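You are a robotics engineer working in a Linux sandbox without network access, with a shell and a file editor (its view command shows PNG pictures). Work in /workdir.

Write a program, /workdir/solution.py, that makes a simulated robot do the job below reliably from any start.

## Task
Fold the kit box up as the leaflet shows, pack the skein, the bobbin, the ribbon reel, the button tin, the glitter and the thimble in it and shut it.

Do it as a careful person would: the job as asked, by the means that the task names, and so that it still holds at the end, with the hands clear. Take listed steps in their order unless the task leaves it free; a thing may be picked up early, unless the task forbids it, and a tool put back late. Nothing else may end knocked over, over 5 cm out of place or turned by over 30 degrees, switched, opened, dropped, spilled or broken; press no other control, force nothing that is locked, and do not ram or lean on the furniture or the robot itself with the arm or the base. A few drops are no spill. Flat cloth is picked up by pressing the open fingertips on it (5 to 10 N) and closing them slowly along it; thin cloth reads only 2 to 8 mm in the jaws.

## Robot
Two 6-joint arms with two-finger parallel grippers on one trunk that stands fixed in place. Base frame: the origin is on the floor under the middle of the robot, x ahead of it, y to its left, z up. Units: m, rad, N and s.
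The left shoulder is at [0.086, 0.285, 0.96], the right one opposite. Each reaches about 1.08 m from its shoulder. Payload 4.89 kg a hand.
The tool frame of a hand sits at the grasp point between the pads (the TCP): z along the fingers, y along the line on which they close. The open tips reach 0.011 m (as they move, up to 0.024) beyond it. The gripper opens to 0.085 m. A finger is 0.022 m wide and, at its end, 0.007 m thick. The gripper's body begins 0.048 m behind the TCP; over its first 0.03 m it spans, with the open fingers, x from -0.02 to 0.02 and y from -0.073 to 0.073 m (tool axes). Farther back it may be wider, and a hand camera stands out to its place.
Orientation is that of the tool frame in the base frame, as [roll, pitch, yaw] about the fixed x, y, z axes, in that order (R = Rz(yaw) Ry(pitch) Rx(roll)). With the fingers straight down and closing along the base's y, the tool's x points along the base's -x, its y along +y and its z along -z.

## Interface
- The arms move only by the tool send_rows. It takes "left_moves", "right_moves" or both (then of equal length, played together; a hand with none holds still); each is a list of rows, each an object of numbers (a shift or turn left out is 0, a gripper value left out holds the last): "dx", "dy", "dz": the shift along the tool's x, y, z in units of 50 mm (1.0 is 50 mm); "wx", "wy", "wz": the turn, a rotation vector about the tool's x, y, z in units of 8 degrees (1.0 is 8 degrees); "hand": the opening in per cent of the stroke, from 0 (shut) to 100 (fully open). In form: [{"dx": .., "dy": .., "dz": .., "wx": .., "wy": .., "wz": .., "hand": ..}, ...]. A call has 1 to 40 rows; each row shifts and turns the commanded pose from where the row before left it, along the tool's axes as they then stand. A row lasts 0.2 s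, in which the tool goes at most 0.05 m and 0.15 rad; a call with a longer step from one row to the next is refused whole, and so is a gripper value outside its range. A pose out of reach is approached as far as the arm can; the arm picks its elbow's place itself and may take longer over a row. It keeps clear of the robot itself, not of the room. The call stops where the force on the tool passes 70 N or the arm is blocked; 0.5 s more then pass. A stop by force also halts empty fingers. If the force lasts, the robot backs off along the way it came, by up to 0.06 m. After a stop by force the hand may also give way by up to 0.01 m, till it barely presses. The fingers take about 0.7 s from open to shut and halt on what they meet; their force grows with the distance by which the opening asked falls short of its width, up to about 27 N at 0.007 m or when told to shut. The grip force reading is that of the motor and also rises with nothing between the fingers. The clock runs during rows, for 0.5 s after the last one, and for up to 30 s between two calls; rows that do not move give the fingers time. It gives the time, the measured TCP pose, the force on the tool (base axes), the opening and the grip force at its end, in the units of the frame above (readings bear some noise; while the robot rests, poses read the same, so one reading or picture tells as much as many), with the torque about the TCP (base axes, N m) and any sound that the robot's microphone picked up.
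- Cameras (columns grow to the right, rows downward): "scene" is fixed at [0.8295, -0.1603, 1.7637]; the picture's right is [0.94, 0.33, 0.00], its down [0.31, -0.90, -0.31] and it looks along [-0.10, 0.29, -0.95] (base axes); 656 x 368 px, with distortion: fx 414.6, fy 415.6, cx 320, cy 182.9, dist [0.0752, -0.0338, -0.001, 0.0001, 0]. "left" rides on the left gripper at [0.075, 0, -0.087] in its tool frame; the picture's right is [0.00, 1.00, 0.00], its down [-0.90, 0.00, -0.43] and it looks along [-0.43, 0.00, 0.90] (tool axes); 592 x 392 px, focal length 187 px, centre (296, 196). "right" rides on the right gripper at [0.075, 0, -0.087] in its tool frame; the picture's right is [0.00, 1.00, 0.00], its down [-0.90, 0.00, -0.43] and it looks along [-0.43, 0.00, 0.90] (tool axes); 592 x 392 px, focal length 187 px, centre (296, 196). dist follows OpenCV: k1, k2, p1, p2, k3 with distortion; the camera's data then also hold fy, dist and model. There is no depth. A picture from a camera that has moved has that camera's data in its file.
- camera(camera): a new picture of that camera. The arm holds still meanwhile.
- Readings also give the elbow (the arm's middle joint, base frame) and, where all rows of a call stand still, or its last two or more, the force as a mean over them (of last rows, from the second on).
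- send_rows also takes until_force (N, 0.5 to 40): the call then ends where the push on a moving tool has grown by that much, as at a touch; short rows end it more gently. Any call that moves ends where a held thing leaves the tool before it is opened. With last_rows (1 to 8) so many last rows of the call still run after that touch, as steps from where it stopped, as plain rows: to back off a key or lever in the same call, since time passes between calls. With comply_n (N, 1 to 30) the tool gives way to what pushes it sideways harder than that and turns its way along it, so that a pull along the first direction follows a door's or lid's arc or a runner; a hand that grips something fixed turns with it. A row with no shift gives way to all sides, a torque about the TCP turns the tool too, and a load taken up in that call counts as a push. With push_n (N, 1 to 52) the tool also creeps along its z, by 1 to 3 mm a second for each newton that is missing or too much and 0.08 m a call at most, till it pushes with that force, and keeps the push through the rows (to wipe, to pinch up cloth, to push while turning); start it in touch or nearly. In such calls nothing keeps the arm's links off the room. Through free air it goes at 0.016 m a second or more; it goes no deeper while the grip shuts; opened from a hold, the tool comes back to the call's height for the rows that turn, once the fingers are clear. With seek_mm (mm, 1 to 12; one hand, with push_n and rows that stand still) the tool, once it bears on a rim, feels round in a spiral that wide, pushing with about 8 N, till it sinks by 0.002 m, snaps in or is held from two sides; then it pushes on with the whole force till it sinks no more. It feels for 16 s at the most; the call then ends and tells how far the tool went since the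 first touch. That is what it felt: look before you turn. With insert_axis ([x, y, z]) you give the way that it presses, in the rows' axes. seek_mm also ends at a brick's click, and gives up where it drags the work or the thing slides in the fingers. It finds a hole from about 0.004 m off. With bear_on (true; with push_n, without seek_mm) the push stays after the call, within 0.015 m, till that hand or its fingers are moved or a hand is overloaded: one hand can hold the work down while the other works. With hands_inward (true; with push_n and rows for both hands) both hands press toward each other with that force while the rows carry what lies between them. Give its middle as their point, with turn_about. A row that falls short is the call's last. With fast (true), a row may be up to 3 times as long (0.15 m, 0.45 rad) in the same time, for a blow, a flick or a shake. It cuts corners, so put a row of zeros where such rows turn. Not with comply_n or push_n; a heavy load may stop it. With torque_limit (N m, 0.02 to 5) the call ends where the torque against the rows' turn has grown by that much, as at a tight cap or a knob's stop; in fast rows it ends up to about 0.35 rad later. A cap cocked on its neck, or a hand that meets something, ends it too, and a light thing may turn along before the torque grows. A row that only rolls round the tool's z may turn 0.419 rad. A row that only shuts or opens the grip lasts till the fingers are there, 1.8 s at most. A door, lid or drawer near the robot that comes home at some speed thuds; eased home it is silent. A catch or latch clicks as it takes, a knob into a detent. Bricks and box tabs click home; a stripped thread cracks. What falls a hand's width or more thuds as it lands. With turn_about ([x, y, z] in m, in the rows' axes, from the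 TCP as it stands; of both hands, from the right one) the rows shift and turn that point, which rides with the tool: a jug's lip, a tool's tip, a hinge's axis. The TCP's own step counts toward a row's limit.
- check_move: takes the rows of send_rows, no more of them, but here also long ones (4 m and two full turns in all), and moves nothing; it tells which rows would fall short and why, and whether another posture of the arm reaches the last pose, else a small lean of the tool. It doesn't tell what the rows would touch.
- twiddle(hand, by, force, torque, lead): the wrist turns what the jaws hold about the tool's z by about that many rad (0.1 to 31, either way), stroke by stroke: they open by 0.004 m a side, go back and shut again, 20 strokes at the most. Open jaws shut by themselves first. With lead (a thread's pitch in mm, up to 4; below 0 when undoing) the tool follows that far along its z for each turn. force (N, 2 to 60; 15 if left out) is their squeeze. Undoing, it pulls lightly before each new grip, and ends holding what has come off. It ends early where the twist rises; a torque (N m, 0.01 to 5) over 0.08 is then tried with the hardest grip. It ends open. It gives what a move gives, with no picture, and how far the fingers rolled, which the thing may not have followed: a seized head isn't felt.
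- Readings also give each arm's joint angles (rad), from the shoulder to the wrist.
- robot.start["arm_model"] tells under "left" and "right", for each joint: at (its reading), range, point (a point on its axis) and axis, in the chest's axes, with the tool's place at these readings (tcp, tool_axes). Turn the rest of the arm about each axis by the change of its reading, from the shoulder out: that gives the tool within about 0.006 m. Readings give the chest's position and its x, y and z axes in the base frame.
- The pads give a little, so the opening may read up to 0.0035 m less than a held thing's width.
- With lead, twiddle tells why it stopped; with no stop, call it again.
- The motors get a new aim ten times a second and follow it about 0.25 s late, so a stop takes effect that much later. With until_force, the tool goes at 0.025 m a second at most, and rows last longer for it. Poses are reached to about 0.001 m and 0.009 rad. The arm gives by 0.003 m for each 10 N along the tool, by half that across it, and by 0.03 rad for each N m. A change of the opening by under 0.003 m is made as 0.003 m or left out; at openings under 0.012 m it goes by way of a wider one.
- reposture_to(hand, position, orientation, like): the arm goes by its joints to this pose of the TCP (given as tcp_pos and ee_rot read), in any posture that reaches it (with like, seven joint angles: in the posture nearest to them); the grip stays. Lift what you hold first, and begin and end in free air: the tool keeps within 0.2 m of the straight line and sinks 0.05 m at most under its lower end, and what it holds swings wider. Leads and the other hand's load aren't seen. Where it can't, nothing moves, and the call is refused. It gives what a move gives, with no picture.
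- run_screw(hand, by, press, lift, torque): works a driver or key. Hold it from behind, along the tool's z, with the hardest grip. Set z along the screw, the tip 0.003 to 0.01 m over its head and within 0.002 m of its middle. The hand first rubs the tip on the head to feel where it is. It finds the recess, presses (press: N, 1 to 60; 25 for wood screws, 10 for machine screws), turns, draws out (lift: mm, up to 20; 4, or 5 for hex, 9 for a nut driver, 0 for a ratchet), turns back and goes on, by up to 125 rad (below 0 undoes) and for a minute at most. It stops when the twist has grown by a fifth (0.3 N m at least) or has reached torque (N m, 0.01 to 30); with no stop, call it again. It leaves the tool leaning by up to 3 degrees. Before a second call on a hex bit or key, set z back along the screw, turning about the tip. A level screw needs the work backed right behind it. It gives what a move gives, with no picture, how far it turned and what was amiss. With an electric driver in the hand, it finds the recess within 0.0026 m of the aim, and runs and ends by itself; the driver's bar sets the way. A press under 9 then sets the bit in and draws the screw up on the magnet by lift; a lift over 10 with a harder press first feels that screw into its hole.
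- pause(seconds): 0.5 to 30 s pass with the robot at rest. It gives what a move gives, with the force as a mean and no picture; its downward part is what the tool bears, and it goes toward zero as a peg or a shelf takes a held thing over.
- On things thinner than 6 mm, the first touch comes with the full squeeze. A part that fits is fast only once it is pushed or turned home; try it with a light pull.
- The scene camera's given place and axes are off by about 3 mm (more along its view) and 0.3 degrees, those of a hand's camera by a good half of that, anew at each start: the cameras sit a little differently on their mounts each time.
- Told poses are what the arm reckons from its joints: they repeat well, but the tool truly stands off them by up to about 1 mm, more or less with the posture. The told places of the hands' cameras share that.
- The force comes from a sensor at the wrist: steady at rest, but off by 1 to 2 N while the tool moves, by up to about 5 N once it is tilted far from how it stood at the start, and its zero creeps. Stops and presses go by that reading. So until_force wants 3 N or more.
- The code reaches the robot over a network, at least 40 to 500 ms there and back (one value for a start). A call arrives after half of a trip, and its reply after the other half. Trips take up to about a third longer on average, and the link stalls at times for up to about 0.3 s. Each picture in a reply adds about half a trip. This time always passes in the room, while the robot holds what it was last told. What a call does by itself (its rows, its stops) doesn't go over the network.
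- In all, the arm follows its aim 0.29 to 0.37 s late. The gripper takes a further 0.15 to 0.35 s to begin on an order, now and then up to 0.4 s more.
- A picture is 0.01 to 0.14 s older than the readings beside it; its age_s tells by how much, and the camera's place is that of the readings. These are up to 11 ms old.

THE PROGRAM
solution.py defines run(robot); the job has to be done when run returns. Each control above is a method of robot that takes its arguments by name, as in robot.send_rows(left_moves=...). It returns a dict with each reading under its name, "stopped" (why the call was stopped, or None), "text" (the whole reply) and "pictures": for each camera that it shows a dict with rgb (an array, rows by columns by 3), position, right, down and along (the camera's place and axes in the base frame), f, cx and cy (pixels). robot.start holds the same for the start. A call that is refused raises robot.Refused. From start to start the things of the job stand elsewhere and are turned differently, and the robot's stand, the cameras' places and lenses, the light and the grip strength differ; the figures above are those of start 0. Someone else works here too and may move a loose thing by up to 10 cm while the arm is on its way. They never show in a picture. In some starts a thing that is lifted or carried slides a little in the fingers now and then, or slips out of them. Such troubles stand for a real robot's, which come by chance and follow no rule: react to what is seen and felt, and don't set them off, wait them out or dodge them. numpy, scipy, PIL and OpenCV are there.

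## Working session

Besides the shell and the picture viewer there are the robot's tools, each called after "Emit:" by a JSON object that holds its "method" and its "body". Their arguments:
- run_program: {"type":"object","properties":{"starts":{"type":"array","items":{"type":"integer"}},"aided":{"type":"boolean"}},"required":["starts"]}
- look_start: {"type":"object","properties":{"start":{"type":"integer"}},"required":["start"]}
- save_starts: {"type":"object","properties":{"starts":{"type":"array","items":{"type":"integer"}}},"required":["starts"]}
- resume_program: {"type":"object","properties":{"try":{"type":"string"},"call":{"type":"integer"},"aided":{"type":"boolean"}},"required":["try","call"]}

Start 0 reads:
time_s: 0.0
left_tcp_pos: [0.612, 0.3918, 1.0643]
left_ee_rot: [-3.141, 0.0, -3.14]
left_ft_force: [0.0, 0.0, 0.0]
left_ft_torque: [0.0, 0.0, 0.0]
left_width: 0.0852
left_grip_force: 0.0
left_joint angles: [-0.194, 0.122, 0.0, 1.644, 1.765, 1.571, -0.192]
left_elbow: [0.1119, 0.4228, 1.382]
right_tcp_pos: [0.5458, -0.1273, 0.9777]
right_ee_rot: [-3.141, 0.0, 3.142]
right_ft_force: [0.0, 0.0, 0.0]
right_ft_torque: [0.0, 0.0, 0.0]
right_width: 0.0852
right_grip_force: 0.0
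right_joint angles: [0.304, 0.216, 0.0, 1.761, 1.977, 1.571, 0.304]
right_elbow: [0.145, -0.3858, 1.3752]
chest position: [0.0, 0.0001, 0.96]
chest axes: [[1.0, 0.0, 0.0], [0.0, 1.0, 0.0], [0.0, 0.0, 1.0]]
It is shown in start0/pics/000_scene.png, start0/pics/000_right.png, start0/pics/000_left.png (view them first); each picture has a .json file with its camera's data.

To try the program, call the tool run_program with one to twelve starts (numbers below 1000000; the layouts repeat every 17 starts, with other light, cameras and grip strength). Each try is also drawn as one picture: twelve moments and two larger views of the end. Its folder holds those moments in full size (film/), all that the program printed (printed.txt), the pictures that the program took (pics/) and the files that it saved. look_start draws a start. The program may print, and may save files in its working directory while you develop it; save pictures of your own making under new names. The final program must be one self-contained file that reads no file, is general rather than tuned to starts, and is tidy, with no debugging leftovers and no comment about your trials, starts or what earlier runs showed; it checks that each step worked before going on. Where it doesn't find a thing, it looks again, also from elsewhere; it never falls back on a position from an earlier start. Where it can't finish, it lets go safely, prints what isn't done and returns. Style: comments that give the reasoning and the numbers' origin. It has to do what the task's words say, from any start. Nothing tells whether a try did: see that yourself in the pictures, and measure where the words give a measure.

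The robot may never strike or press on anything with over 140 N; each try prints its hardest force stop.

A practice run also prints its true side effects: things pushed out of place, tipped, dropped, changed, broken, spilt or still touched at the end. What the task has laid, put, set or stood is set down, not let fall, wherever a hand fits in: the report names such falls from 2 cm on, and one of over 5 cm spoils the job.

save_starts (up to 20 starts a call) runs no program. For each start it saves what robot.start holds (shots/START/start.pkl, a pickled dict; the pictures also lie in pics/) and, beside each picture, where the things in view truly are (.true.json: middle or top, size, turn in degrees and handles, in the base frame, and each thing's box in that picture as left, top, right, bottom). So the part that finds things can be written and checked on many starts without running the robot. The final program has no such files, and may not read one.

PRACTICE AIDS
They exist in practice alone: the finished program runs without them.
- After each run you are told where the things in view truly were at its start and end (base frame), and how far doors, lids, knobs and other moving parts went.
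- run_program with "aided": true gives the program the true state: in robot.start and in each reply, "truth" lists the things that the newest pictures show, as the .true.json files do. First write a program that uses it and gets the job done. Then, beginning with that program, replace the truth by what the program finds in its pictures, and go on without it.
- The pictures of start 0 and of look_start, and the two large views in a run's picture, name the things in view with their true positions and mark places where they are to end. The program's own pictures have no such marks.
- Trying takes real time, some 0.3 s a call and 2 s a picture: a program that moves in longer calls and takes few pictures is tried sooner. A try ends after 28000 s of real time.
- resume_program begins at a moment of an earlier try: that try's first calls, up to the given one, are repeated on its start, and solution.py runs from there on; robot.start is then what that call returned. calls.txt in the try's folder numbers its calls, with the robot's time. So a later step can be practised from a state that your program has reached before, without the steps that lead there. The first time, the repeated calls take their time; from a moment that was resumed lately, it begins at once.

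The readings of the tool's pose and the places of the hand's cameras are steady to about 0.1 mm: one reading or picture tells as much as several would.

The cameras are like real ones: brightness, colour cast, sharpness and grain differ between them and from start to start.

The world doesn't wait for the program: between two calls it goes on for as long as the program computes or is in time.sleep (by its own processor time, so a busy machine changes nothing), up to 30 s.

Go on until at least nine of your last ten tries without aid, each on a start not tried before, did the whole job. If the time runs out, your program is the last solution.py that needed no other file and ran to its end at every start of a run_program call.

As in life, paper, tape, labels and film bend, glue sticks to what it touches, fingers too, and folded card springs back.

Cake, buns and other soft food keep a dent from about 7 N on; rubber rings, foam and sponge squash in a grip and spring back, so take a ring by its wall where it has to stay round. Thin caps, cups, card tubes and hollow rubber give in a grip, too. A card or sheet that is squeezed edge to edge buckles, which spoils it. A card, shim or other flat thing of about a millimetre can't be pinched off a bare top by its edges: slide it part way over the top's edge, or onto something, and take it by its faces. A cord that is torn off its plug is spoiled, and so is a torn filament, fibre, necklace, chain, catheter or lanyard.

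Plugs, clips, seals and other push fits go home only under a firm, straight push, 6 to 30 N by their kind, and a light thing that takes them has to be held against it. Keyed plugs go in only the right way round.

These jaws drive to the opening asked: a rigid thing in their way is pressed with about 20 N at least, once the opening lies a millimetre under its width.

```bash
cd /workdir; ls -laR . | head -60; cat start0/pics/*.json; nproc; free -g; python3 -V; python3 -c "import cv2, numpy, scipy; print(cv2.__version__, numpy.__version__, scipy.__version__)"
```

```text
.:
total 16
drwxr-xr-x  4 agent agent 4096 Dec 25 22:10 .
drwxr-xr-x 22 root  root  4096 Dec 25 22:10 ..
drwxr-xr-x  2 agent agent 4096 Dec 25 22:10 pics
drwxr-xr-x  3 agent agent 4096 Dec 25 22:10 start0

./pics:
total 8
drwxr-xr-x 2 agent agent 4096 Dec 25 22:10 .
drwxr-xr-x 4 agent agent 4096 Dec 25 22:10 ..

./start0:
total 12
drwxr-xr-x 3 agent agent 4096 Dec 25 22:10 .
drwxr-xr-x 4 agent agent 4096 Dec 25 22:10 ..
drwxr-xr-x 2 agent agent 4096 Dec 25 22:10 pics

./start0/pics:
total 976
drwxr-xr-x 2 agent agent   4096 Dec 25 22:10 .
drwxr-xr-x 3 agent agent   4096 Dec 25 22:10 ..
-rw-r--r-- 1 agent agent    192 Jan  1  1970 000_left.json
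-rw-r--r-- 1 agent agent 343275 Jan  1  1970 000_left.png
-rw-r--r-- 1 agent agent    195 Jan  1  1970 000_right.json
-rw-r--r-- 1 agent agent 264595 Jan  1  1970 000_right.png
-rw-r--r-- 1 agent agent    273 Jan  1  1970 000_scene.json
-rw-r--r-- 1 agent agent 364995 Jan  1  1970 000_scene.png
{"position": [0.537, 0.3918, 1.151], "right": [-0.0012, 1.0, -0.0003], "down": [0.9031, 0.0012, 0.4293], "along": [0.4293, 0.0002, -0.9031], "f": 187.2, "cx": 296.0, "cy": 196.0, "age_s": 0.1}{"position": [0.471, -0.1272, 1.0669], "right": [0.0005, 1.0, -0.0005], "down": [0.9033, -0.0002, 0.429], "along": [0.429, -0.0006, -0.9033], "f": 187.2, "cx": 296.0, "cy": 196.0, "age_s": 0.075}{"position": [0.8295, -0.1603, 1.7637], "right": [0.9439, 0.3303, 0.0], "down": [0.314, -0.8974, -0.31], "along": [-0.1024, 0.2926, -0.9508], "f": 414.6, "cx": 320.0, "cy": 182.9, "fy": 415.6, "dist": [0.0752, -0.0338, -0.001, 0.0001, 0], "model": "radial", "age_s": 0.077}2
               total        used        free      shared  buff/cache   available
Mem:               3           0           3           0           0           3
Swap:              0           0           0
Python 3.13.15
4.12.0 2.3.5 1.16.1
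```

View /workdir/start0/pics/000_scene.png

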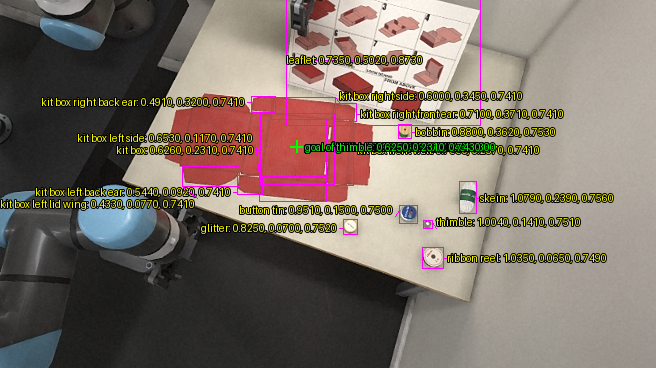

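View /workdir/start0/pics/000_right.png

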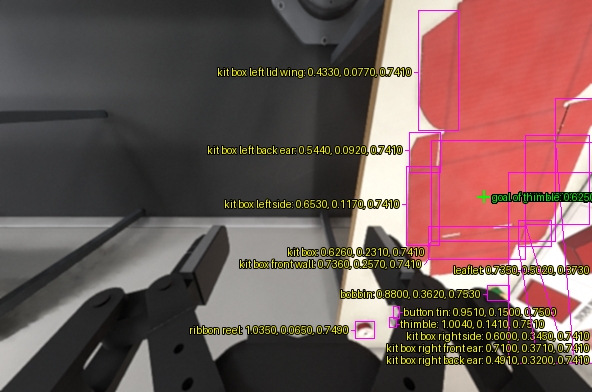

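View /workdir/start0/pics/000_left.png

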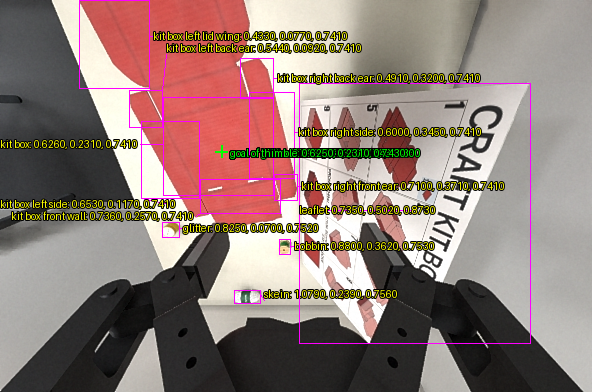

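Emit:
{"method": "save_starts", "body": {"starts": [0,1,2,3,4,5,6,7,8,9,10,11,12,13,14,15,16]}}

```text
shots/0: start.pkl, pics/000_scene.true.json, pics/000_right.true.json, pics/000_left.true.json
shots/1: start.pkl, pics/000_scene.true.json, pics/000_right.true.json, pics/000_left.true.json
shots/2: start.pkl, pics/000_scene.true.json, pics/000_right.true.json, pics/000_left.true.json
shots/3: start.pkl, pics/000_scene.true.json, pics/000_right.true.json, pics/000_left.true.json
shots/4: start.pkl, pics/000_scene.true.json, pics/000_right.true.json, pics/000_left.true.json
shots/5: start.pkl, pics/000_scene.true.json, pics/000_right.true.json, pics/000_left.true.json
shots/6: start.pkl, pics/000_scene.true.json, pics/000_right.true.json, pics/000_left.true.json
shots/7: start.pkl, pics/000_scene.true.json, pics/000_right.true.json, pics/000_left.true.json
shots/8: start.pkl, pics/000_scene.true.json, pics/000_right.true.json, pics/000_left.true.json
shots/9: start.pkl, pics/000_scene.true.json, pics/000_right.true.json, pics/000_left.true.json
shots/10: start.pkl, pics/000_scene.true.json, pics/000_right.true.json, pics/000_left.true.json
shots/11: start.pkl, pics/000_scene.true.json, pics/000_right.true.json, pics/000_left.true.json
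shots/12: start.pkl, pics/000_scene.true.json, pics/000_right.true.json, pics/000_left.true.json
shots/13: start.pkl, pics/000_scene.true.json, pics/000_right.true.json, pics/000_left.true.json
shots/14: start.pkl, pics/000_scene.true.json, pics/000_right.true.json, pics/000_left.true.json
shots/15: start.pkl, pics/000_scene.true.json, pics/000_right.true.json, pics/000_left.true.json
shots/16: start.pkl, pics/000_scene.true.json, pics/000_right.true.json, pics/000_left.true.json
```

```bash
cd /workdir; cat shots/0/pics/000_scene.true.json; echo; python3 -c "
import pickle
d=pickle.load(open('shots/0/start.pkl','rb'))
for k,v in d.items():
    if k=='pictures':
        for c,p in v.items(): print(c,{a:(b.shape if hasattr(b,'shape') and a=='rgb' else b) for a,b in p.items()})
    else: print(k,repr(v))
"; ls shots/0/pics
```

```text
{"time_s": 0.0, "things": [{"name": "kit box", "centre": [0.626, 0.231, 0.741], "size": [0.183, 0.173, 0.003], "yaw": 103.0, "tilt": 0, "foot_top_z": [0.74, 0.743], "box": [260, 113, 334, 184]}, {"name": "skein", "centre": [1.079, 0.239, 0.756], "size": [0.081, 0.035, 0.032], "yaw": -86.0, "tilt": 0, "foot_top_z": [0.74, 0.772], "box": [459, 181, 476, 213]}, {"name": "kit box inside", "top": [0.625, 0.231, 0.743], "size": [0.156, 0.136], "yaw": 103.0}, {"name": "bobbin", "centre": [0.88, 0.362, 0.753], "size": [0.028, 0.028, 0.027], "yaw": 143.0, "tilt": 0, "foot_top_z": [0.74, 0.767], "box": [398, 124, 411, 138]}, {"name": "ribbon reel", "centre": [1.035, 0.065, 0.749], "size": [0.046, 0.046, 0.019], "yaw": 67.0, "tilt": 0, "foot_top_z": [0.74, 0.759], "box": [422, 247, 443, 268]}, {"name": "button tin", "centre": [0.951, 0.15, 0.75], "size": [0.042, 0.042, 0.021], "yaw": -91.0, "tilt": 0, "foot_top_z": [0.74, 0.761], "box": [399, 205, 417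, 223]}, {"name": "glitter", "centre": [0.825, 0.07, 0.752], "size": [0.032, 0.032, 0.024], "yaw": -24.0, "tilt": 0, "foot_top_z": [0.74, 0.764], "box": [343, 219, 357, 234]}, {"name": "thimble", "centre": [1.004, 0.141, 0.751], "size": [0.02, 0.02, 0.022], "yaw": 42.0, "tilt": 0, "foot_top_z": [0.74, 0.762], "box": [423, 220, 432, 228]}, {"name": "leaflet", "centre": [0.735, 0.502, 0.873], "size": [0.42, 0.193, 0.265], "yaw": 2.0, "tilt": 0, "foot_top_z": [0.74, 1.005], "box": [286, -9, 480, 125]}, {"name": "kit box left back ear", "centre": [0.544, 0.092, 0.741], "handles": [[0.52, 0.097, 0.741]], "moves": "turns", "axis": [-0.23, 0.97, 0.0], "pivot": [0.572, 0.098, 0.741], "now": 0.0, "shut_open": [90.0, 0.0], "box": [237, 175, 262, 194]}, {"name": "kit box right side", "centre": [0.6, 0.345, 0.741], "moves": "turns", "axis": [0.97, 0.23, 0.0], "pivot": [0.606, 0.32, 0.741], "now": 0.0, "shut_open": [90.0, 0.0], "box": [271, 97, 335, 119]}, {"name": "kit box left lid wing", "centre": [0.433, 0.077, 0.741], "handles": [[0.425, 0.06, 0.741]], "moves": "turns", "axis": [-0.97, -0.23, 0.0], "pivot": [0.432, 0.097, 0.741], "now": 0.0, "shut_open": [90.0, 0.0], "box": [182, 166, 239, 186]}, {"name": "kit box right front ear", "centre": [0.71, 0.371, 0.741], "handles": [[0.733, 0.372, 0.741]], "moves": "turns", "axis": [0.23, -0.97, 0.0], "pivot": [0.681, 0.365, 0.741], "now": -0.0, "shut_open": [90.0, 0.0], "box": [333, 103, 356, 121]}, {"name": "kit box right back ear", "centre": [0.491, 0.32, 0.741], "handles": [[0.471, 0.311, 0.741]], "moves": "turns", "axis": [-0.23, 0.97, 0.0], "pivot": [0.519, 0.327, 0.741], "now": 0.0, "shut_open": [90.0, 0.0], "box": [251, 96, 275, 112]}, {"name": "kit box left side", "centre": [0.653, 0.117, 0.741], "moves": "turns", "axis": [-0.97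, -0.23, 0.0], "pivot": [0.647, 0.142, 0.741], "now": 0.0, "shut_open": [90.0, 0.0], "box": [259, 176, 326, 201]}, {"name": "kit box front wall", "centre": [0.736, 0.257, 0.741], "moves": "turns", "axis": [0.23, -0.97, 0.0], "pivot": [0.711, 0.251, 0.741], "now": -0.0, "shut_open": [90.0, 0.0], "box": [326, 119, 353, 185]}]}
stopped None
text 'time_s: 0.0\nleft_tcp_pos: [0.612, 0.3918, 1.0643]\nleft_ee_rot: [-3.141, 0.0, -3.14]\nleft_ft_force: [0.0, 0.0, 0.0]\nleft_ft_torque: [0.0, 0.0, 0.0]\nleft_width: 0.0852\nleft_grip_force: 0.0\nleft_joint angles: [-0.194, 0.122, 0.0, 1.644, 1.765, 1.571, -0.192]\nleft_elbow: [0.1119, 0.4228, 1.382]\nright_tcp_pos: [0.5458, -0.1273, 0.9777]\nright_ee_rot: [-3.141, 0.0, 3.142]\nright_ft_force: [0.0, 0.0, 0.0]\nright_ft_torque: [0.0, 0.0, 0.0]\nright_width: 0.0852\nright_grip_force: 0.0\nright_joint angles: [0.304, 0.216, 0.0, 1.761, 1.977, 1.571, 0.304]\nright_elbow: [0.145, -0.3858, 1.3752]\nchest position: [0.0, 0.0001, 0.96]\nchest axes: [[1.0, 0.0, 0.0], [0.0, 1.0, 0.0], [0.0, 0.0, 1.0]]'
time_s 0.0
left_tcp_pos [0.612, 0.3918, 1.0643]
left_ee_rot [-3.141, 0.0, -3.14]
left_ft_force [0.0, 0.0, 0.0]
left_ft_torque [0.0, 0.0, 0.0]
left_width 0.0852
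left_grip_force 0.0
left_joint angles [-0.194, 0.122, 0.0, 1.644, 1.765, 1.571, -0.192]
left_elbow [0.1119, 0.4228, 1.382]
right_tcp_pos [0.5458, -0.1273, 0.9777]
right_ee_rot [-3.141, 0.0, 3.142]
right_ft_force [0.0, 0.0, 0.0]
right_ft_torque [0.0, 0.0, 0.0]
right_width 0.0852
right_grip_force 0.0
right_joint angles [0.304, 0.216, 0.0, 1.761, 1.977, 1.571, 0.304]
right_elbow [0.145, -0.3858, 1.3752]
chest position [0.0, 0.0001, 0.96]
chest axes [[1.0, 0.0, 0.0], [0.0, 1.0, 0.0], [0.0, 0.0, 1.0]]
scene {'position': array([ 0.8295, -0.1603,  1.7637]), 'right': array([0.9439, 0.3303, 0.    ]), 'down': array([ 0.314 , -0.8974, -0.31  ]), 'along': array([-0.1024,  0.2926, -0.9508]), 'f': 414.6, 'cx': 320.0, 'cy': 182.9, 'fy': 415.6, 'dist': array([ 0.0752, -0.0338, -0.001 ,  0.0001,  0.    ]), 'model': 'radial', 'age_s': 0.077, 'rgb': (368, 656, 3)}
right {'position': array([ 0.471 , -0.1272,  1.0669]), 'right': array([ 5.e-04,  1.e+00, -5.e-04]), 'down': array([ 9.033e-01, -2.000e-04,  4.290e-01]), 'along': array([ 4.290e-01, -6.000e-04, -9.033e-01]), 'f': 187.2, 'cx': 296.0, 'cy': 196.0, 'age_s': 0.075, 'rgb': (392, 592, 3)}
left {'position': array([0.537 , 0.3918, 1.151 ]), 'right': array([-1.2e-03,  1.0e+00, -3.0e-04]), 'down': array([0.9031, 0.0012, 0.4293]), 'along': array([ 4.293e-01,  2.000e-04, -9.031e-01]), 'f': 187.2, 'cx': 296.0, 'cy': 196.0, 'age_s': 0.1, 'rgb': (392, 592, 3)}
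arm_model {'left': {'at': [-0.19426, 0.12182, 0.0, 1.64323, 1.7647, 1.57045, -0.19268], 'range': [[-2.96706, 2.96706], [-1.65806, 1.95477], [0.0, 0.0], [0.03491, 2.86234], [-1.15192, 4.76475], [-2.96706, 2.96706], [-3.05433, 3.05433]], 'point': [[0.06, 0.42, 0.0], [0.0867, 0.2846, 0.0], [0.0867, 0.2846, 0.0], [0.112, 0.4231, 0.4219], [0.4894, 0.4974, 0.3462], [0.5139, 0.3728, 0.3462], [0.612, 0.392, 0.2462]], 'axis': [[0.0, 0.0, -1.0], [-0.1931, 0.9812, 0.0], [0.0, 0.0, 0.0], [-0.1931, 0.9812, 0.0], [0.1931, -0.9812, 0.0], [0.9812, 0.1931, -0.0002], [0.0001, 0.0003, 1.0]], 'slides': [False, False, False, False, False, False, False], 'tcp': [0.612, 0.392, 0.1041], 'tool_axes': [[-1.0, -0.0016, 0.0001], [-0.0016, 1.0, -0.0003], [-0.0001, -0.0003, -1.0]]}, 'right': {'at': [0.30334, 0.21625, 0.0, 1.76156, 1.97728, 1.57045, 0.30369], 'range': [[-2.96706, 2.96706], [-1.65806, 1.95477], [0.0, 0.0], [0.03491, 2.86234], [-1.15192, 4.76475], [-2.96706, 2.96706], [-3.05433, 3.05433]], 'point': [[0.06, -0.42, 0.0], [0.0188, -0.2883, 0.0], [0.0188, -0.2883, 0.0], [0.1449, -0.3861, 0.4151], [0.4885, -0.2785, 0.2599], [0.4506, -0.1573, 0.2599], [0.5459, -0.1274, 0.1599]], 'axis': [[0.0, 0.0, 1.0], [-0.2988, 0.9543, 0.0], [0.0, 0.0, 0.0], [-0.2988, 0.9543, 0.0], [0.2988, -0.9543, 0.0], [-0.9543, -0.2988, 0.0005], [-0.0005, 0.0001, -1.0]], 'slides': [False, False, False, False, False, False, False], 'tcp': [0.5459, -0.1274, 0.0179], 'tool_axes': [[-1.0, 0.0003, 0.0005], [0.0003, 1.0, 0.0001], [-0.0005, 0.0001, -1.0]]}}
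000_left.json
000_left.png
000_left.true.json
000_right.json
000_right.png
000_right.true.json
000_scene.json
000_scene.png
000_scene.true.json
```

```bash
cd /workdir; mkdir -p tmp; python3 -c "
import cv2,numpy as np
ims=[cv2.imread(f'shots/{i}/pics/000_scene.png') for i in range(17)]
print([i.shape for i in ims])
ims=[cv2.resize(i,(656,368)) for i in ims]
for i,im in enumerate(ims): cv2.putText(im,str(i),(5,25),0,1,(0,255,255),2)
ims.append(ims[0]*0)
for k in range(3):
    s=ims[k*6:k*6+6]
    cv2.imwrite(f'tmp/m{k}.png',np.vstack([np.hstack(s[j*2:j*2+2]) for j in range(3)]))
"
```

```text
[(368, 656, 3), (368, 656, 3), (368, 656, 3), (368, 656, 3), (368, 656, 3), (368, 656, 3), (368, 656, 3), (368, 656, 3), (368, 656, 3), (368, 656, 3), (368, 656, 3), (368, 656, 3), (368, 656, 3), (368, 656, 3), (368, 656, 3), (368, 656, 3), (368, 656, 3)]
```

View /workdir/tmp/m0.png

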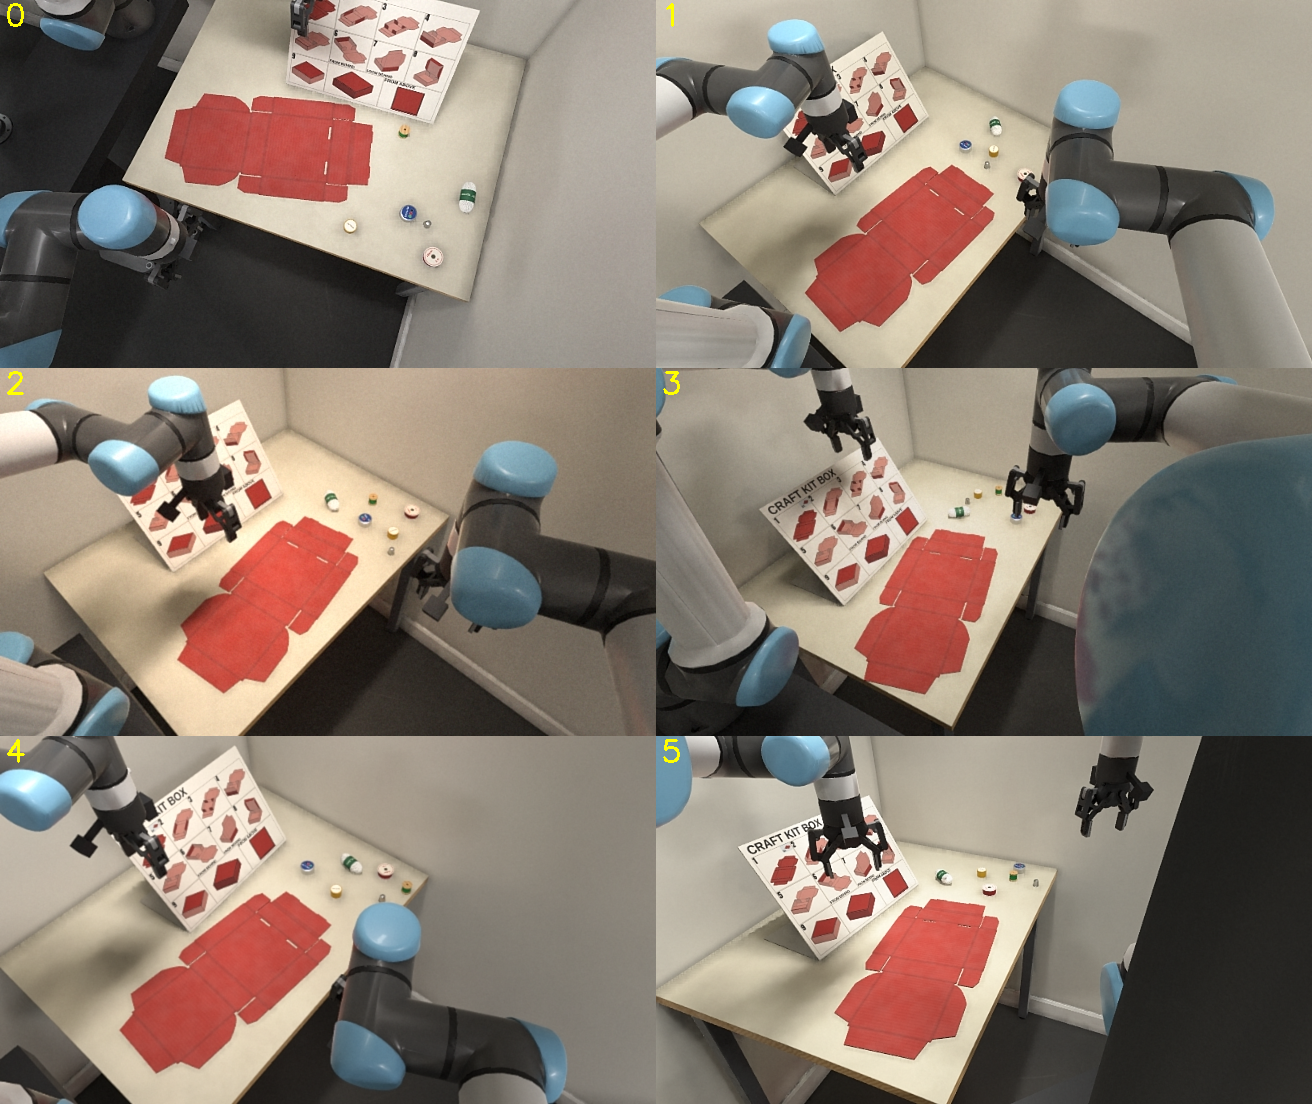

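View /workdir/tmp/m1.png

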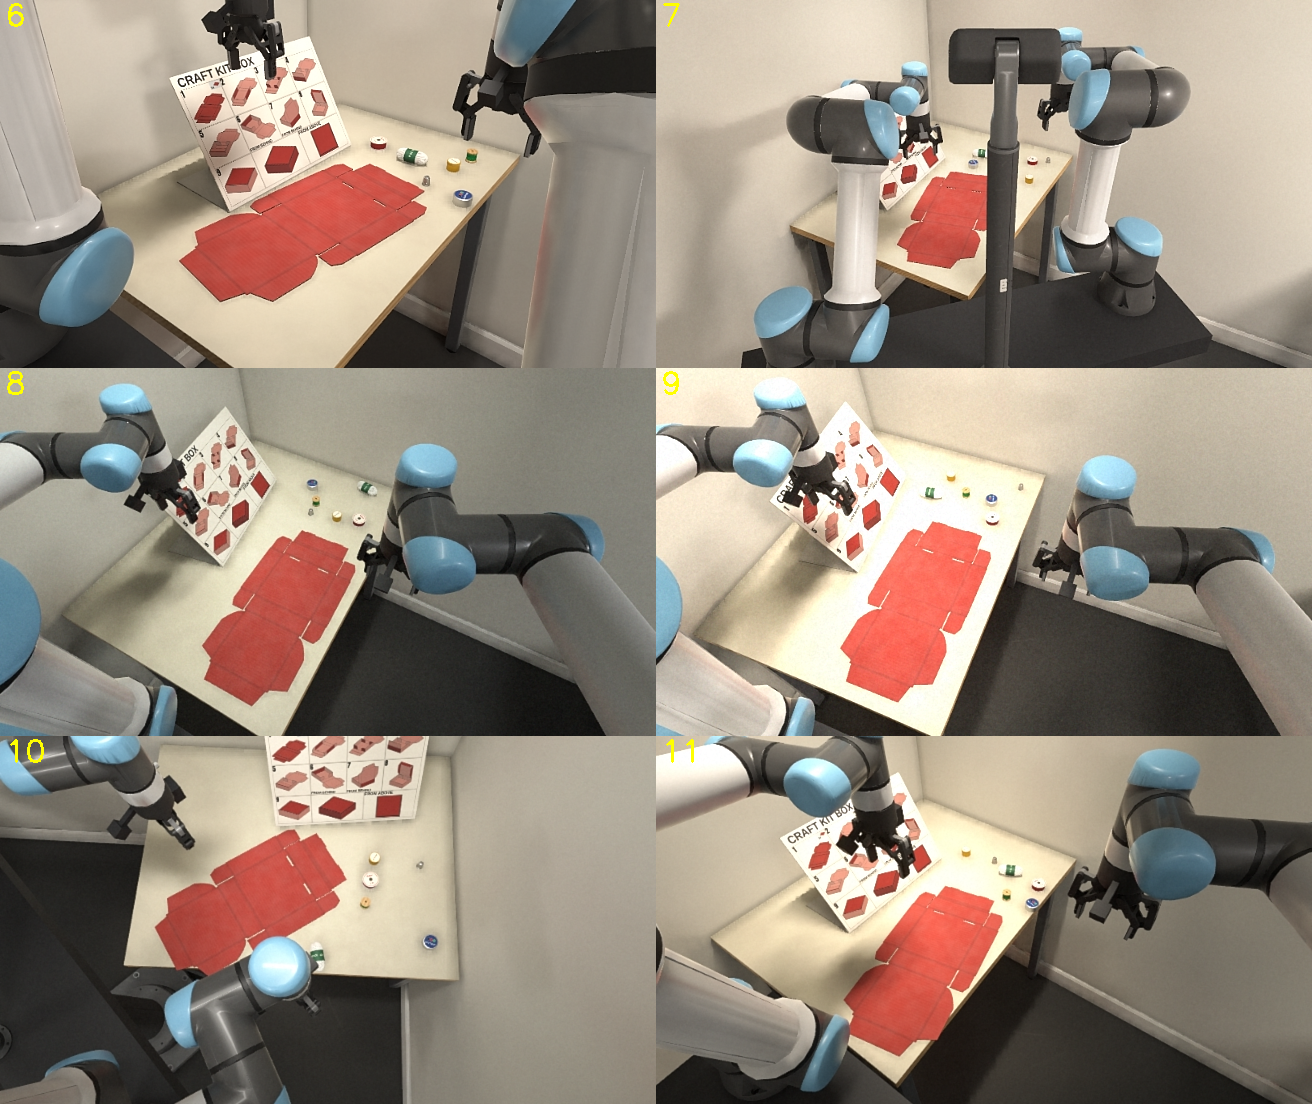

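View /workdir/tmp/m2.png

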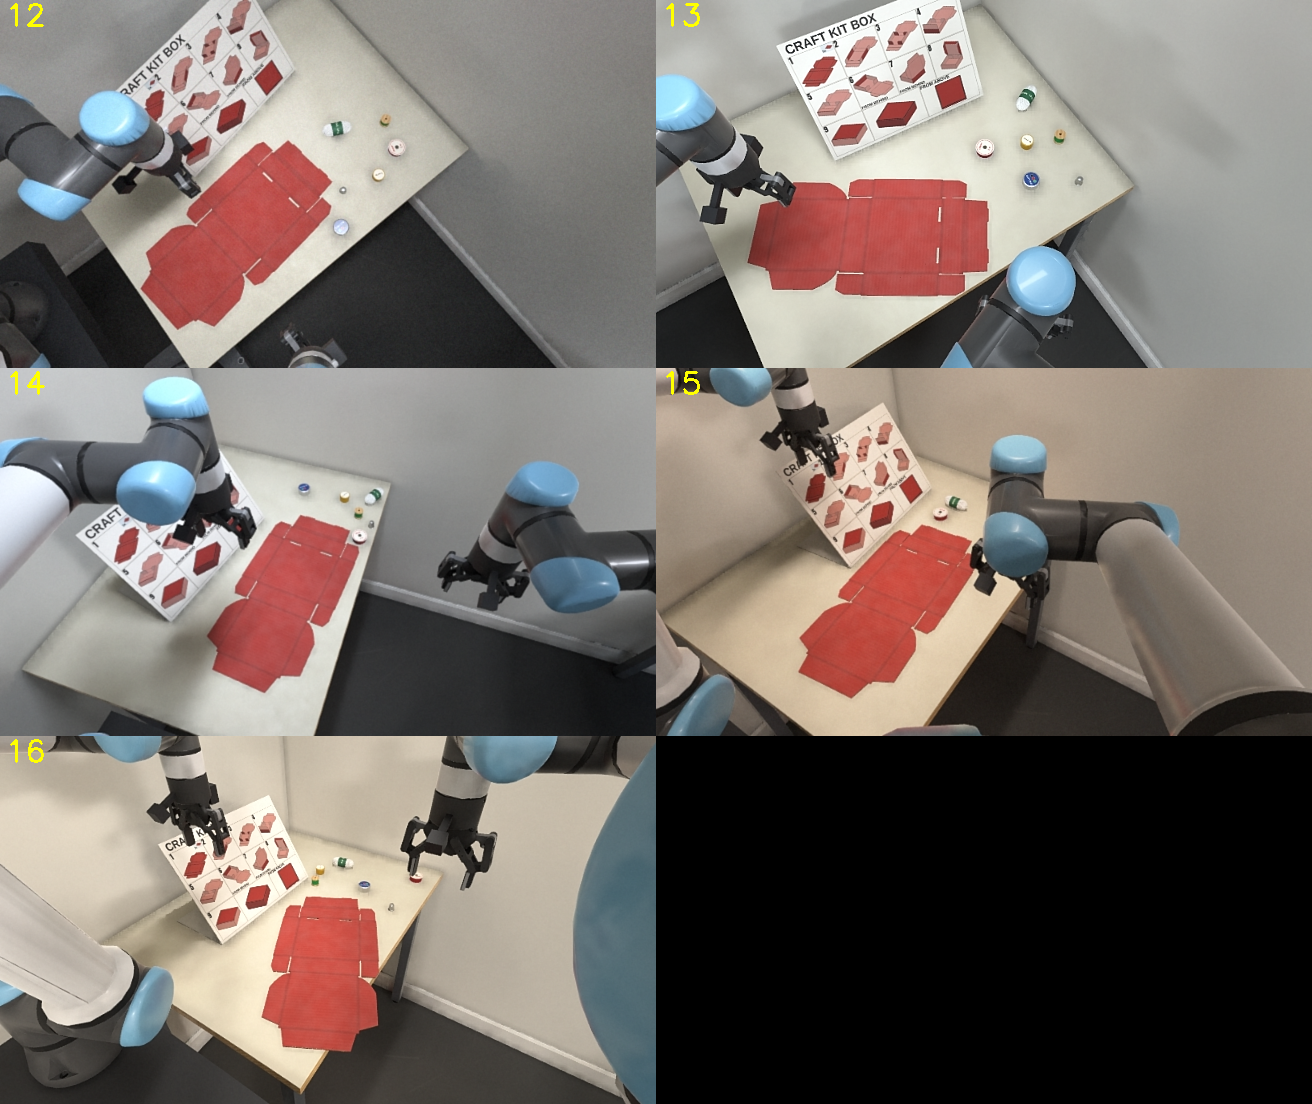

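```bash
cd /workdir; python3 -c "
import json,pickle
for i in range(17):
    T={}
    for c in ['scene','left','right']:
        for t in json.load(open(f'shots/{i}/pics/000_{c}.true.json'))['things']:
            T.setdefault(t['name'],t)
    d=pickle.load(open(f'shots/{i}/start.pkl','rb'))
    print('---',i,d['left_tcp_pos'],d['right_tcp_pos'],d['chest position'])
    for n,t in T.items():
        if 'size' in t: print('  ',n,t.get('centre',t.get('top')),t['size'],t['yaw'],t.get('foot_top_z'))
    print('   parts',[n[8:] for n in T if 'size' not in T[n]])
"
```

```text
--- 0 [0.612, 0.3918, 1.0643] [0.5458, -0.1273, 0.9777] [0.0, 0.0001, 0.96]
   kit box [0.626, 0.231, 0.741] [0.183, 0.173, 0.003] 103.0 [0.74, 0.743]
   skein [1.079, 0.239, 0.756] [0.081, 0.035, 0.032] -86.0 [0.74, 0.772]
   kit box inside [0.625, 0.231, 0.743] [0.156, 0.136] 103.0 None
   bobbin [0.88, 0.362, 0.753] [0.028, 0.028, 0.027] 143.0 [0.74, 0.767]
   ribbon reel [1.035, 0.065, 0.749] [0.046, 0.046, 0.019] 67.0 [0.74, 0.759]
   button tin [0.951, 0.15, 0.75] [0.042, 0.042, 0.021] -91.0 [0.74, 0.761]
   glitter [0.825, 0.07, 0.752] [0.032, 0.032, 0.024] -24.0 [0.74, 0.764]
   thimble [1.004, 0.141, 0.751] [0.02, 0.02, 0.022] 42.0 [0.74, 0.762]
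   leaflet [0.735, 0.502, 0.873] [0.42, 0.193, 0.265] 2.0 [0.74, 1.005]
   parts ['left back ear', 'right side', 'left lid wing', 'right front ear', 'right back ear', 'left side', 'front wall']
--- 1 [0.459, 0.4594, 1.0293] [0.5602, 0.0009, 1.0671] [-0.0001, -0.0, 0.9598]
   kit box [0.568, 0.358, 0.741] [0.183, 0.173, 0.003] 86.0 [0.74, 0.743]
   skein [0.978, 0.419, 0.756] [0.081, 0.035, 0.032] -134.0 [0.74, 0.772]
   kit box inside [0.566, 0.359, 0.743] [0.156, 0.136] 86.0 None
   bobbin [1.035, 0.231, 0.753] [0.028, 0.028, 0.027] 42.0 [0.74, 0.767]
   ribbon reel [0.863, 0.223, 0.749] [0.046, 0.046, 0.019] 67.0 [0.74, 0.759]
   button tin [0.846, 0.441, 0.75] [0.042, 0.042, 0.021] -95.0 [0.74, 0.761]
   glitter [0.884, 0.356, 0.752] [0.032, 0.032, 0.024] 25.0 [0.74, 0.764]
   thimble [0.828, 0.34, 0.751] [0.02, 0.02, 0.022] -145.0 [0.74, 0.762]
   parts ['right back ear', 'back wall', 'right lid wing', 'right side', 'lid', 'left back ear', 'lid flap', 'left lid wing']
--- 2 [0.4784, 0.4048, 1.0022] [0.5971, -0.0575, 1.0426] [0.0001, -0.0001, 0.96]
   kit box [0.621, 0.357, 0.741] [0.183, 0.173, 0.003] 99.0 [0.74, 0.743]
   skein [0.895, 0.447, 0.756] [0.081, 0.035, 0.032] 60.0 [0.74, 0.772]
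   kit box inside [0.62, 0.356, 0.743] [0.156, 0.136] 99.0 None
   bobbin [0.984, 0.354, 0.753] [0.028, 0.028, 0.027] -179.0 [0.74, 0.767]
   ribbon reel [1.022, 0.235, 0.749] [0.046, 0.046, 0.019] 56.0 [0.74, 0.759]
   button tin [0.899, 0.319, 0.75] [0.042, 0.042, 0.021] 69.0 [0.74, 0.761]
   glitter [0.912, 0.226, 0.752] [0.032, 0.032, 0.024] -30.0 [0.74, 0.764]
   thimble [0.857, 0.192, 0.751] [0.02, 0.02, 0.022] -17.0 [0.74, 0.762]
   parts ['right back ear', 'back wall', 'right lid wing', 'lid', 'right side', 'left back ear', 'left lid wing', 'lid flap']
--- 3 [0.592, 0.4631, 1.0626] [0.5591, -0.04, 1.0485] [0.0001, -0.0, 0.9599]
   kit box [0.58, 0.221, 0.741] [0.183, 0.173, 0.003] 103.0 [0.74, 0.743]
   skein [0.855, 0.314, 0.756] [0.081, 0.035, 0.032] 132.0 [0.74, 0.772]
   kit box inside [0.578, 0.221, 0.743] [0.156, 0.136] 103.0 None
   bobbin [1.046, 0.244, 0.753] [0.028, 0.028, 0.027] 83.0 [0.74, 0.767]
   ribbon reel [0.992, 0.099, 0.749] [0.046, 0.046, 0.019] -137.0 [0.74, 0.759]
   button tin [0.914, 0.121, 0.75] [0.042, 0.042, 0.021] 79.0 [0.74, 0.761]
   glitter [0.992, 0.306, 0.752] [0.032, 0.032, 0.024] 99.0 [0.74, 0.764]
   thimble [0.935, 0.322, 0.751] [0.02, 0.02, 0.022] -94.0 [0.74, 0.762]
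   leaflet [0.575, 0.493, 0.873] [0.42, 0.193, 0.265] 1.0 [0.74, 1.005]
   parts ['left back ear', 'left side', 'right front ear', 'right side', 'left lid wing', 'right back ear', 'left front ear']
--- 4 [0.539, 0.4883, 1.074] [0.56, -0.0266, 0.9945] [0.0001, -0.0001, 0.96]
   kit box [0.645, 0.358, 0.741] [0.183, 0.173, 0.003] 86.0 [0.74, 0.743]
   skein [1.033, 0.342, 0.756] [0.081, 0.035, 0.032] 78.0 [0.74, 0.772]
   kit box inside [0.644, 0.358, 0.743] [0.156, 0.136] 86.0 None
   bobbin [1.056, 0.167, 0.753] [0.028, 0.028, 0.027] 118.0 [0.74, 0.767]
   ribbon reel [1.073, 0.248, 0.749] [0.046, 0.046, 0.019] 145.0 [0.74, 0.759]
   button tin [0.944, 0.434, 0.75] [0.042, 0.042, 0.021] -89.0 [0.74, 0.761]
   glitter [0.924, 0.313, 0.752] [0.032, 0.032, 0.024] 124.0 [0.74, 0.764]
   thimble [0.986, 0.2, 0.751] [0.02, 0.02, 0.022] -18.0 [0.74, 0.762]
   leaflet [0.783, 0.642, 0.873] [0.42, 0.193, 0.265] 4.0 [0.74, 1.005]
   parts ['right back ear', 'right lid wing', 'right side', 'back wall', 'lid', 'left back ear', 'left side']
--- 5 [0.6498, 0.0152, 0.9853] [0.529, -0.5167, 1.0349] [0.0001, 0.0001, 0.9597]
   kit box [0.651, -0.152, 0.741] [0.183, 0.173, 0.003] 53.0 [0.74, 0.743]
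   skein [0.952, -0.276, 0.756] [0.081, 0.035, 0.032] -167.0 [0.74, 0.772]
   kit box inside [0.649, -0.151, 0.743] [0.156, 0.136] 53.0 None
   bobbin [0.868, -0.49, 0.753] [0.028, 0.028, 0.027] 145.0 [0.74, 0.767]
   ribbon reel [0.824, -0.382, 0.749] [0.046, 0.046, 0.019] -2.0 [0.74, 0.759]
   button tin [0.912, -0.537, 0.75] [0.042, 0.042, 0.021] -153.0 [0.74, 0.761]
   glitter [0.934, -0.405, 0.752] [0.032, 0.032, 0.024] -156.0 [0.74, 0.764]
   thimble [0.804, -0.539, 0.751] [0.02, 0.02, 0.022] 51.0 [0.74, 0.762]
   leaflet [0.895, 0.031, 0.873] [0.42, 0.193, 0.265] -51.0 [0.74, 1.005]
   parts ['right back ear', 'right side', 'right lid wing', 'back wall', 'lid', 'right front ear', 'left back ear']
--- 6 [0.5751, 0.4275, 1.0448] [0.626, -0.035, 1.0124] [0.0001, 0.0, 0.9601]
   kit box [0.659, 0.279, 0.741] [0.183, 0.173, 0.003] 79.0 [0.74, 0.743]
   skein [0.941, 0.251, 0.756] [0.081, 0.035, 0.032] 96.0 [0.74, 0.772]
   kit box inside [0.657, 0.28, 0.743] [0.156, 0.136] 79.0 None
   bobbin [1.038, 0.133, 0.753] [0.028, 0.028, 0.027] -95.0 [0.74, 0.767]
   ribbon reel [0.964, 0.362, 0.749] [0.046, 0.046, 0.019] -119.0 [0.74, 0.759]
   button tin [0.842, 0.073, 0.75] [0.042, 0.042, 0.021] 8.0 [0.74, 0.761]
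   glitter [0.968, 0.151, 0.752] [0.032, 0.032, 0.024] -113.0 [0.74, 0.764]
   thimble [0.864, 0.171, 0.751] [0.02, 0.02, 0.022] 88.0 [0.74, 0.762]
   leaflet [0.718, 0.532, 0.873] [0.42, 0.193, 0.265] -4.0 [0.74, 1.005]
   parts ['right back ear', 'right side', 'right lid wing', 'back wall', 'left side', 'left front ear', 'lid']
--- 7 [0.6465, 0.0155, 0.988] [0.5362, -0.4174, 1.0812] [-0.0, 0.0, 0.9599]
   kit box [0.685, -0.117, 0.741] [0.183, 0.173, 0.003] 59.0 [0.74, 0.743]
   skein [0.975, -0.299, 0.756] [0.081, 0.035, 0.032] -117.0 [0.74, 0.772]
   kit box inside [0.683, -0.116, 0.743] [0.156, 0.136] 59.0 None
   bobbin [0.86, -0.395, 0.753] [0.028, 0.028, 0.027] 58.0 [0.74, 0.767]
   ribbon reel [0.866, -0.483, 0.749] [0.046, 0.046, 0.019] -41.0 [0.74, 0.759]
   button tin [0.908, -0.24, 0.75] [0.042, 0.042, 0.021] 10.0 [0.74, 0.761]
   glitter [0.737, -0.417, 0.752] [0.032, 0.032, 0.024] -128.0 [0.74, 0.764]
   thimble [0.852, -0.547, 0.751] [0.02, 0.02, 0.022] 102.0 [0.74, 0.762]
   leaflet [0.92, 0.065, 0.873] [0.42, 0.193, 0.265] -43.0 [0.74, 1.005]
   parts ['right back ear', 'back wall', 'right side', 'right lid wing', 'lid', 'left back ear', 'right front ear']
--- 8 [0.5229, 0.5297, 1.0097] [0.5608, -0.0019, 1.0487] [-0.0, 0.0001, 0.9599]
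   kit box [0.616, 0.268, 0.741] [0.183, 0.173, 0.003] 91.0 [0.74, 0.743]
   skein [1.084, 0.242, 0.756] [0.081, 0.035, 0.032] 80.0 [0.74, 0.772]
   kit box inside [0.614, 0.268, 0.743] [0.156, 0.136] 91.0 None
   bobbin [0.939, 0.374, 0.753] [0.028, 0.028, 0.027] 124.0 [0.74, 0.767]
   ribbon reel [0.933, 0.205, 0.749] [0.046, 0.046, 0.019] -120.0 [0.74, 0.759]
   button tin [1.009, 0.428, 0.75] [0.042, 0.042, 0.021] -68.0 [0.74, 0.761]
   glitter [0.91, 0.278, 0.752] [0.032, 0.032, 0.024] -23.0 [0.74, 0.764]
   thimble [0.889, 0.368, 0.751] [0.02, 0.02, 0.022] 43.0 [0.74, 0.762]
   leaflet [0.755, 0.626, 0.873] [0.42, 0.193, 0.265] 9.0 [0.74, 1.005]
   parts ['right back ear', 'right side', 'right lid wing', 'left back ear', 'left side', 'right front ear', 'back wall']
--- 9 [0.5659, 0.4602, 1.0016] [0.5484, -0.1169, 1.0207] [-0.0001, 0.0001, 0.96]
   kit box [0.608, 0.242, 0.741] [0.183, 0.173, 0.003] 91.0 [0.74, 0.743]
   skein [0.902, 0.384, 0.756] [0.081, 0.035, 0.032] -80.0 [0.74, 0.772]
   kit box inside [0.606, 0.242, 0.743] [0.156, 0.136] 91.0 None
   bobbin [0.948, 0.273, 0.753] [0.028, 0.028, 0.027] -152.0 [0.74, 0.767]
   ribbon reel [0.874, 0.151, 0.749] [0.046, 0.046, 0.019] 65.0 [0.74, 0.759]
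   button tin [0.948, 0.181, 0.75] [0.042, 0.042, 0.021] 18.0 [0.74, 0.761]
   glitter [1.005, 0.353, 0.752] [0.032, 0.032, 0.024] 11.0 [0.74, 0.764]
   thimble [1.046, 0.108, 0.751] [0.02, 0.02, 0.022] -93.0 [0.74, 0.762]
   leaflet [0.737, 0.572, 0.873] [0.42, 0.193, 0.265] 8.0 [0.74, 1.005]
   parts ['right side', 'right back ear', 'right front ear', 'right lid wing', 'back wall', 'front wall', 'left back ear']
--- 10 [0.5603, 0.0011, 1.0544] [0.5295, -0.4108, 1.0333] [-0.0, -0.0001, 0.96]
   kit box [0.677, -0.132, 0.741] [0.183, 0.173, 0.003] 79.0 [0.74, 0.743]
   skein [0.633, -0.366, 0.756] [0.081, 0.035, 0.032] -123.0 [0.74, 0.772]
   kit box inside [0.676, -0.132, 0.743] [0.156, 0.136] 79.0 None
   bobbin [0.836, -0.344, 0.753] [0.028, 0.028, 0.027] 66.0 [0.74, 0.767]
   ribbon reel [0.896, -0.304, 0.749] [0.046, 0.046, 0.019] -27.0 [0.74, 0.759]
   button tin [0.89, -0.545, 0.75] [0.042, 0.042, 0.021] -62.0 [0.74, 0.761]
   glitter [0.951, -0.265, 0.752] [0.032, 0.032, 0.024] 12.0 [0.74, 0.764]
   thimble [1.037, -0.368, 0.751] [0.02, 0.02, 0.022] 68.0 [0.74, 0.762]
   parts ['right back ear', 'right lid wing', 'back wall', 'lid', 'right side', 'left back ear', 'left side', 'left lid wing']
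--- 11 [0.4582, 0.4133, 1.0445] [0.5598, -0.0323, 1.0524] [-0.0001, -0.0, 0.96]
   kit box [0.549, 0.365, 0.741] [0.183, 0.173, 0.003] 101.0 [0.74, 0.743]
   skein [0.895, 0.345, 0.756] [0.081, 0.035, 0.032] 115.0 [0.74, 0.772]
   kit box inside [0.548, 0.364, 0.743] [0.156, 0.136] 101.0 None
   bobbin [0.79, 0.295, 0.753] [0.028, 0.028, 0.027] -52.0 [0.74, 0.767]
   ribbon reel [0.892, 0.237, 0.749] [0.046, 0.046, 0.019] -12.0 [0.74, 0.759]
   button tin [0.799, 0.21, 0.75] [0.042, 0.042, 0.021] -106.0 [0.74, 0.761]
   glitter [0.895, 0.527, 0.752] [0.032, 0.032, 0.024] 159.0 [0.74, 0.764]
   thimble [0.915, 0.421, 0.751] [0.02, 0.02, 0.022] -44.0 [0.74, 0.762]
   parts ['right back ear', 'back wall', 'right side', 'right lid wing', 'lid', 'left back ear', 'right front ear', 'left side']
--- 12 [0.565, 0.3792, 0.9974] [0.5567, -0.0666, 1.0399] [0.0002, 0.0, 0.9599]
   kit box [0.639, 0.273, 0.741] [0.183, 0.173, 0.003] 97.0 [0.74, 0.743]
   skein [0.944, 0.317, 0.756] [0.081, 0.035, 0.032] 153.0 [0.74, 0.772]
   kit box inside [0.637, 0.273, 0.743] [0.156, 0.136] 97.0 None
   bobbin [1.065, 0.251, 0.753] [0.028, 0.028, 0.027] -111.0 [0.74, 0.767]
   ribbon reel [1.036, 0.171, 0.749] [0.046, 0.046, 0.019] 72.0 [0.74, 0.759]
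   button tin [0.778, 0.1, 0.75] [0.042, 0.042, 0.021] -179.0 [0.74, 0.761]
   glitter [0.946, 0.144, 0.752] [0.032, 0.032, 0.024] -22.0 [0.74, 0.764]
   thimble [0.848, 0.173, 0.751] [0.02, 0.02, 0.022] -30.0 [0.74, 0.762]
   leaflet [0.747, 0.59, 0.873] [0.42, 0.193, 0.265] 11.0 [0.74, 1.005]
   parts ['right back ear', 'right side', 'back wall', 'right lid wing', 'right front ear', 'lid', 'front wall']
--- 13 [0.5584, 0.0462, 1.0196] [0.4393, -0.4475, 1.0049] [0.0002, 0.0001, 0.9601]
   kit box [0.631, -0.159, 0.741] [0.183, 0.173, 0.003] 12.0 [0.74, 0.743]
   skein [1.062, -0.369, 0.756] [0.081, 0.035, 0.032] 163.0 [0.74, 0.772]
   kit box inside [0.631, -0.157, 0.743] [0.156, 0.136] 12.0 None
   bobbin [0.964, -0.472, 0.753] [0.028, 0.028, 0.027] 48.0 [0.74, 0.767]
   ribbon reel [0.89, -0.294, 0.749] [0.046, 0.046, 0.019] -4.0 [0.74, 0.759]
   button tin [0.827, -0.423, 0.75] [0.042, 0.042, 0.021] -144.0 [0.74, 0.761]
   glitter [0.931, -0.394, 0.752] [0.032, 0.032, 0.024] 66.0 [0.74, 0.764]
   thimble [0.855, -0.537, 0.751] [0.02, 0.02, 0.022] 63.0 [0.74, 0.762]
   parts ['lid', 'left lid wing', 'back wall', 'lid flap', 'right lid wing', 'left back ear', 'left front ear', 'right back ear']
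--- 14 [0.4756, 0.4054, 1.0593] [0.5541, -0.0839, 0.9863] [0.0001, 0.0, 0.9602]
   kit box [0.65, 0.323, 0.741] [0.183, 0.173, 0.003] 85.0 [0.74, 0.743]
   skein [0.996, 0.185, 0.756] [0.081, 0.035, 0.032] 154.0 [0.74, 0.772]
   kit box inside [0.649, 0.323, 0.743] [0.156, 0.136] 85.0 None
   bobbin [0.906, 0.214, 0.753] [0.028, 0.028, 0.027] 67.0 [0.74, 0.767]
   ribbon reel [0.813, 0.187, 0.749] [0.046, 0.046, 0.019] -46.0 [0.74, 0.759]
   button tin [0.955, 0.419, 0.75] [0.042, 0.042, 0.021] 135.0 [0.74, 0.761]
   glitter [0.963, 0.277, 0.752] [0.032, 0.032, 0.024] -27.0 [0.74, 0.764]
   thimble [0.877, 0.165, 0.751] [0.02, 0.02, 0.022] 134.0 [0.74, 0.762]
   leaflet [0.613, 0.632, 0.873] [0.42, 0.193, 0.265] -11.0 [0.74, 1.005]
   parts ['right lid wing', 'lid', 'right back ear', 'back wall', 'lid flap', 'left lid wing', 'right side']
--- 15 [0.6169, 0.5207, 1.0317] [0.5597, -0.0172, 0.9794] [-0.0001, 0.0001, 0.96]
   kit box [0.655, 0.314, 0.741] [0.183, 0.173, 0.003] 97.0 [0.74, 0.743]
   skein [0.968, 0.383, 0.756] [0.081, 0.035, 0.032] -89.0 [0.74, 0.772]
   kit box inside [0.653, 0.313, 0.743] [0.156, 0.136] 97.0 None
   bobbin [0.866, 0.207, 0.753] [0.028, 0.028, 0.027] 50.0 [0.74, 0.767]
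   ribbon reel [0.9, 0.395, 0.749] [0.046, 0.046, 0.019] -80.0 [0.74, 0.759]
   button tin [1.01, 0.157, 0.75] [0.042, 0.042, 0.021] -26.0 [0.74, 0.761]
   glitter [0.871, 0.084, 0.752] [0.032, 0.032, 0.024] 115.0 [0.74, 0.764]
   thimble [0.995, 0.098, 0.751] [0.02, 0.02, 0.022] -123.0 [0.74, 0.762]
   leaflet [0.789, 0.584, 0.873] [0.42, 0.193, 0.265] 5.0 [0.74, 1.005]
   parts ['right side', 'left back ear', 'right back ear', 'right front ear', 'left lid wing', 'left side', 'back wall']
--- 16 [0.4432, 0.4375, 1.044] [0.5584, -0.047, 1.0647] [-0.0, 0.0, 0.96]
   kit box [0.617, 0.22, 0.741] [0.183, 0.173, 0.003] 117.0 [0.74, 0.743]
   skein [0.99, 0.381, 0.756] [0.081, 0.035, 0.032] 103.0 [0.74, 0.772]
   kit box inside [0.615, 0.219, 0.743] [0.156, 0.136] 117.0 None
   bobbin [0.831, 0.401, 0.753] [0.028, 0.028, 0.027] 69.0 [0.74, 0.767]
   ribbon reel [1.043, 0.114, 0.749] [0.046, 0.046, 0.019] 134.0 [0.74, 0.759]
   button tin [0.893, 0.241, 0.75] [0.042, 0.042, 0.021] -65.0 [0.74, 0.761]
   glitter [0.905, 0.427, 0.752] [0.032, 0.032, 0.024] -152.0 [0.74, 0.764]
   thimble [0.836, 0.118, 0.751] [0.02, 0.02, 0.022] -77.0 [0.74, 0.762]
   leaflet [0.645, 0.545, 0.873] [0.42, 0.193, 0.265] -1.0 [0.74, 1.005]
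   parts ['left back ear', 'left lid wing', 'right side', 'right back ear', 'right front ear', 'left side', 'right lid wing']
```

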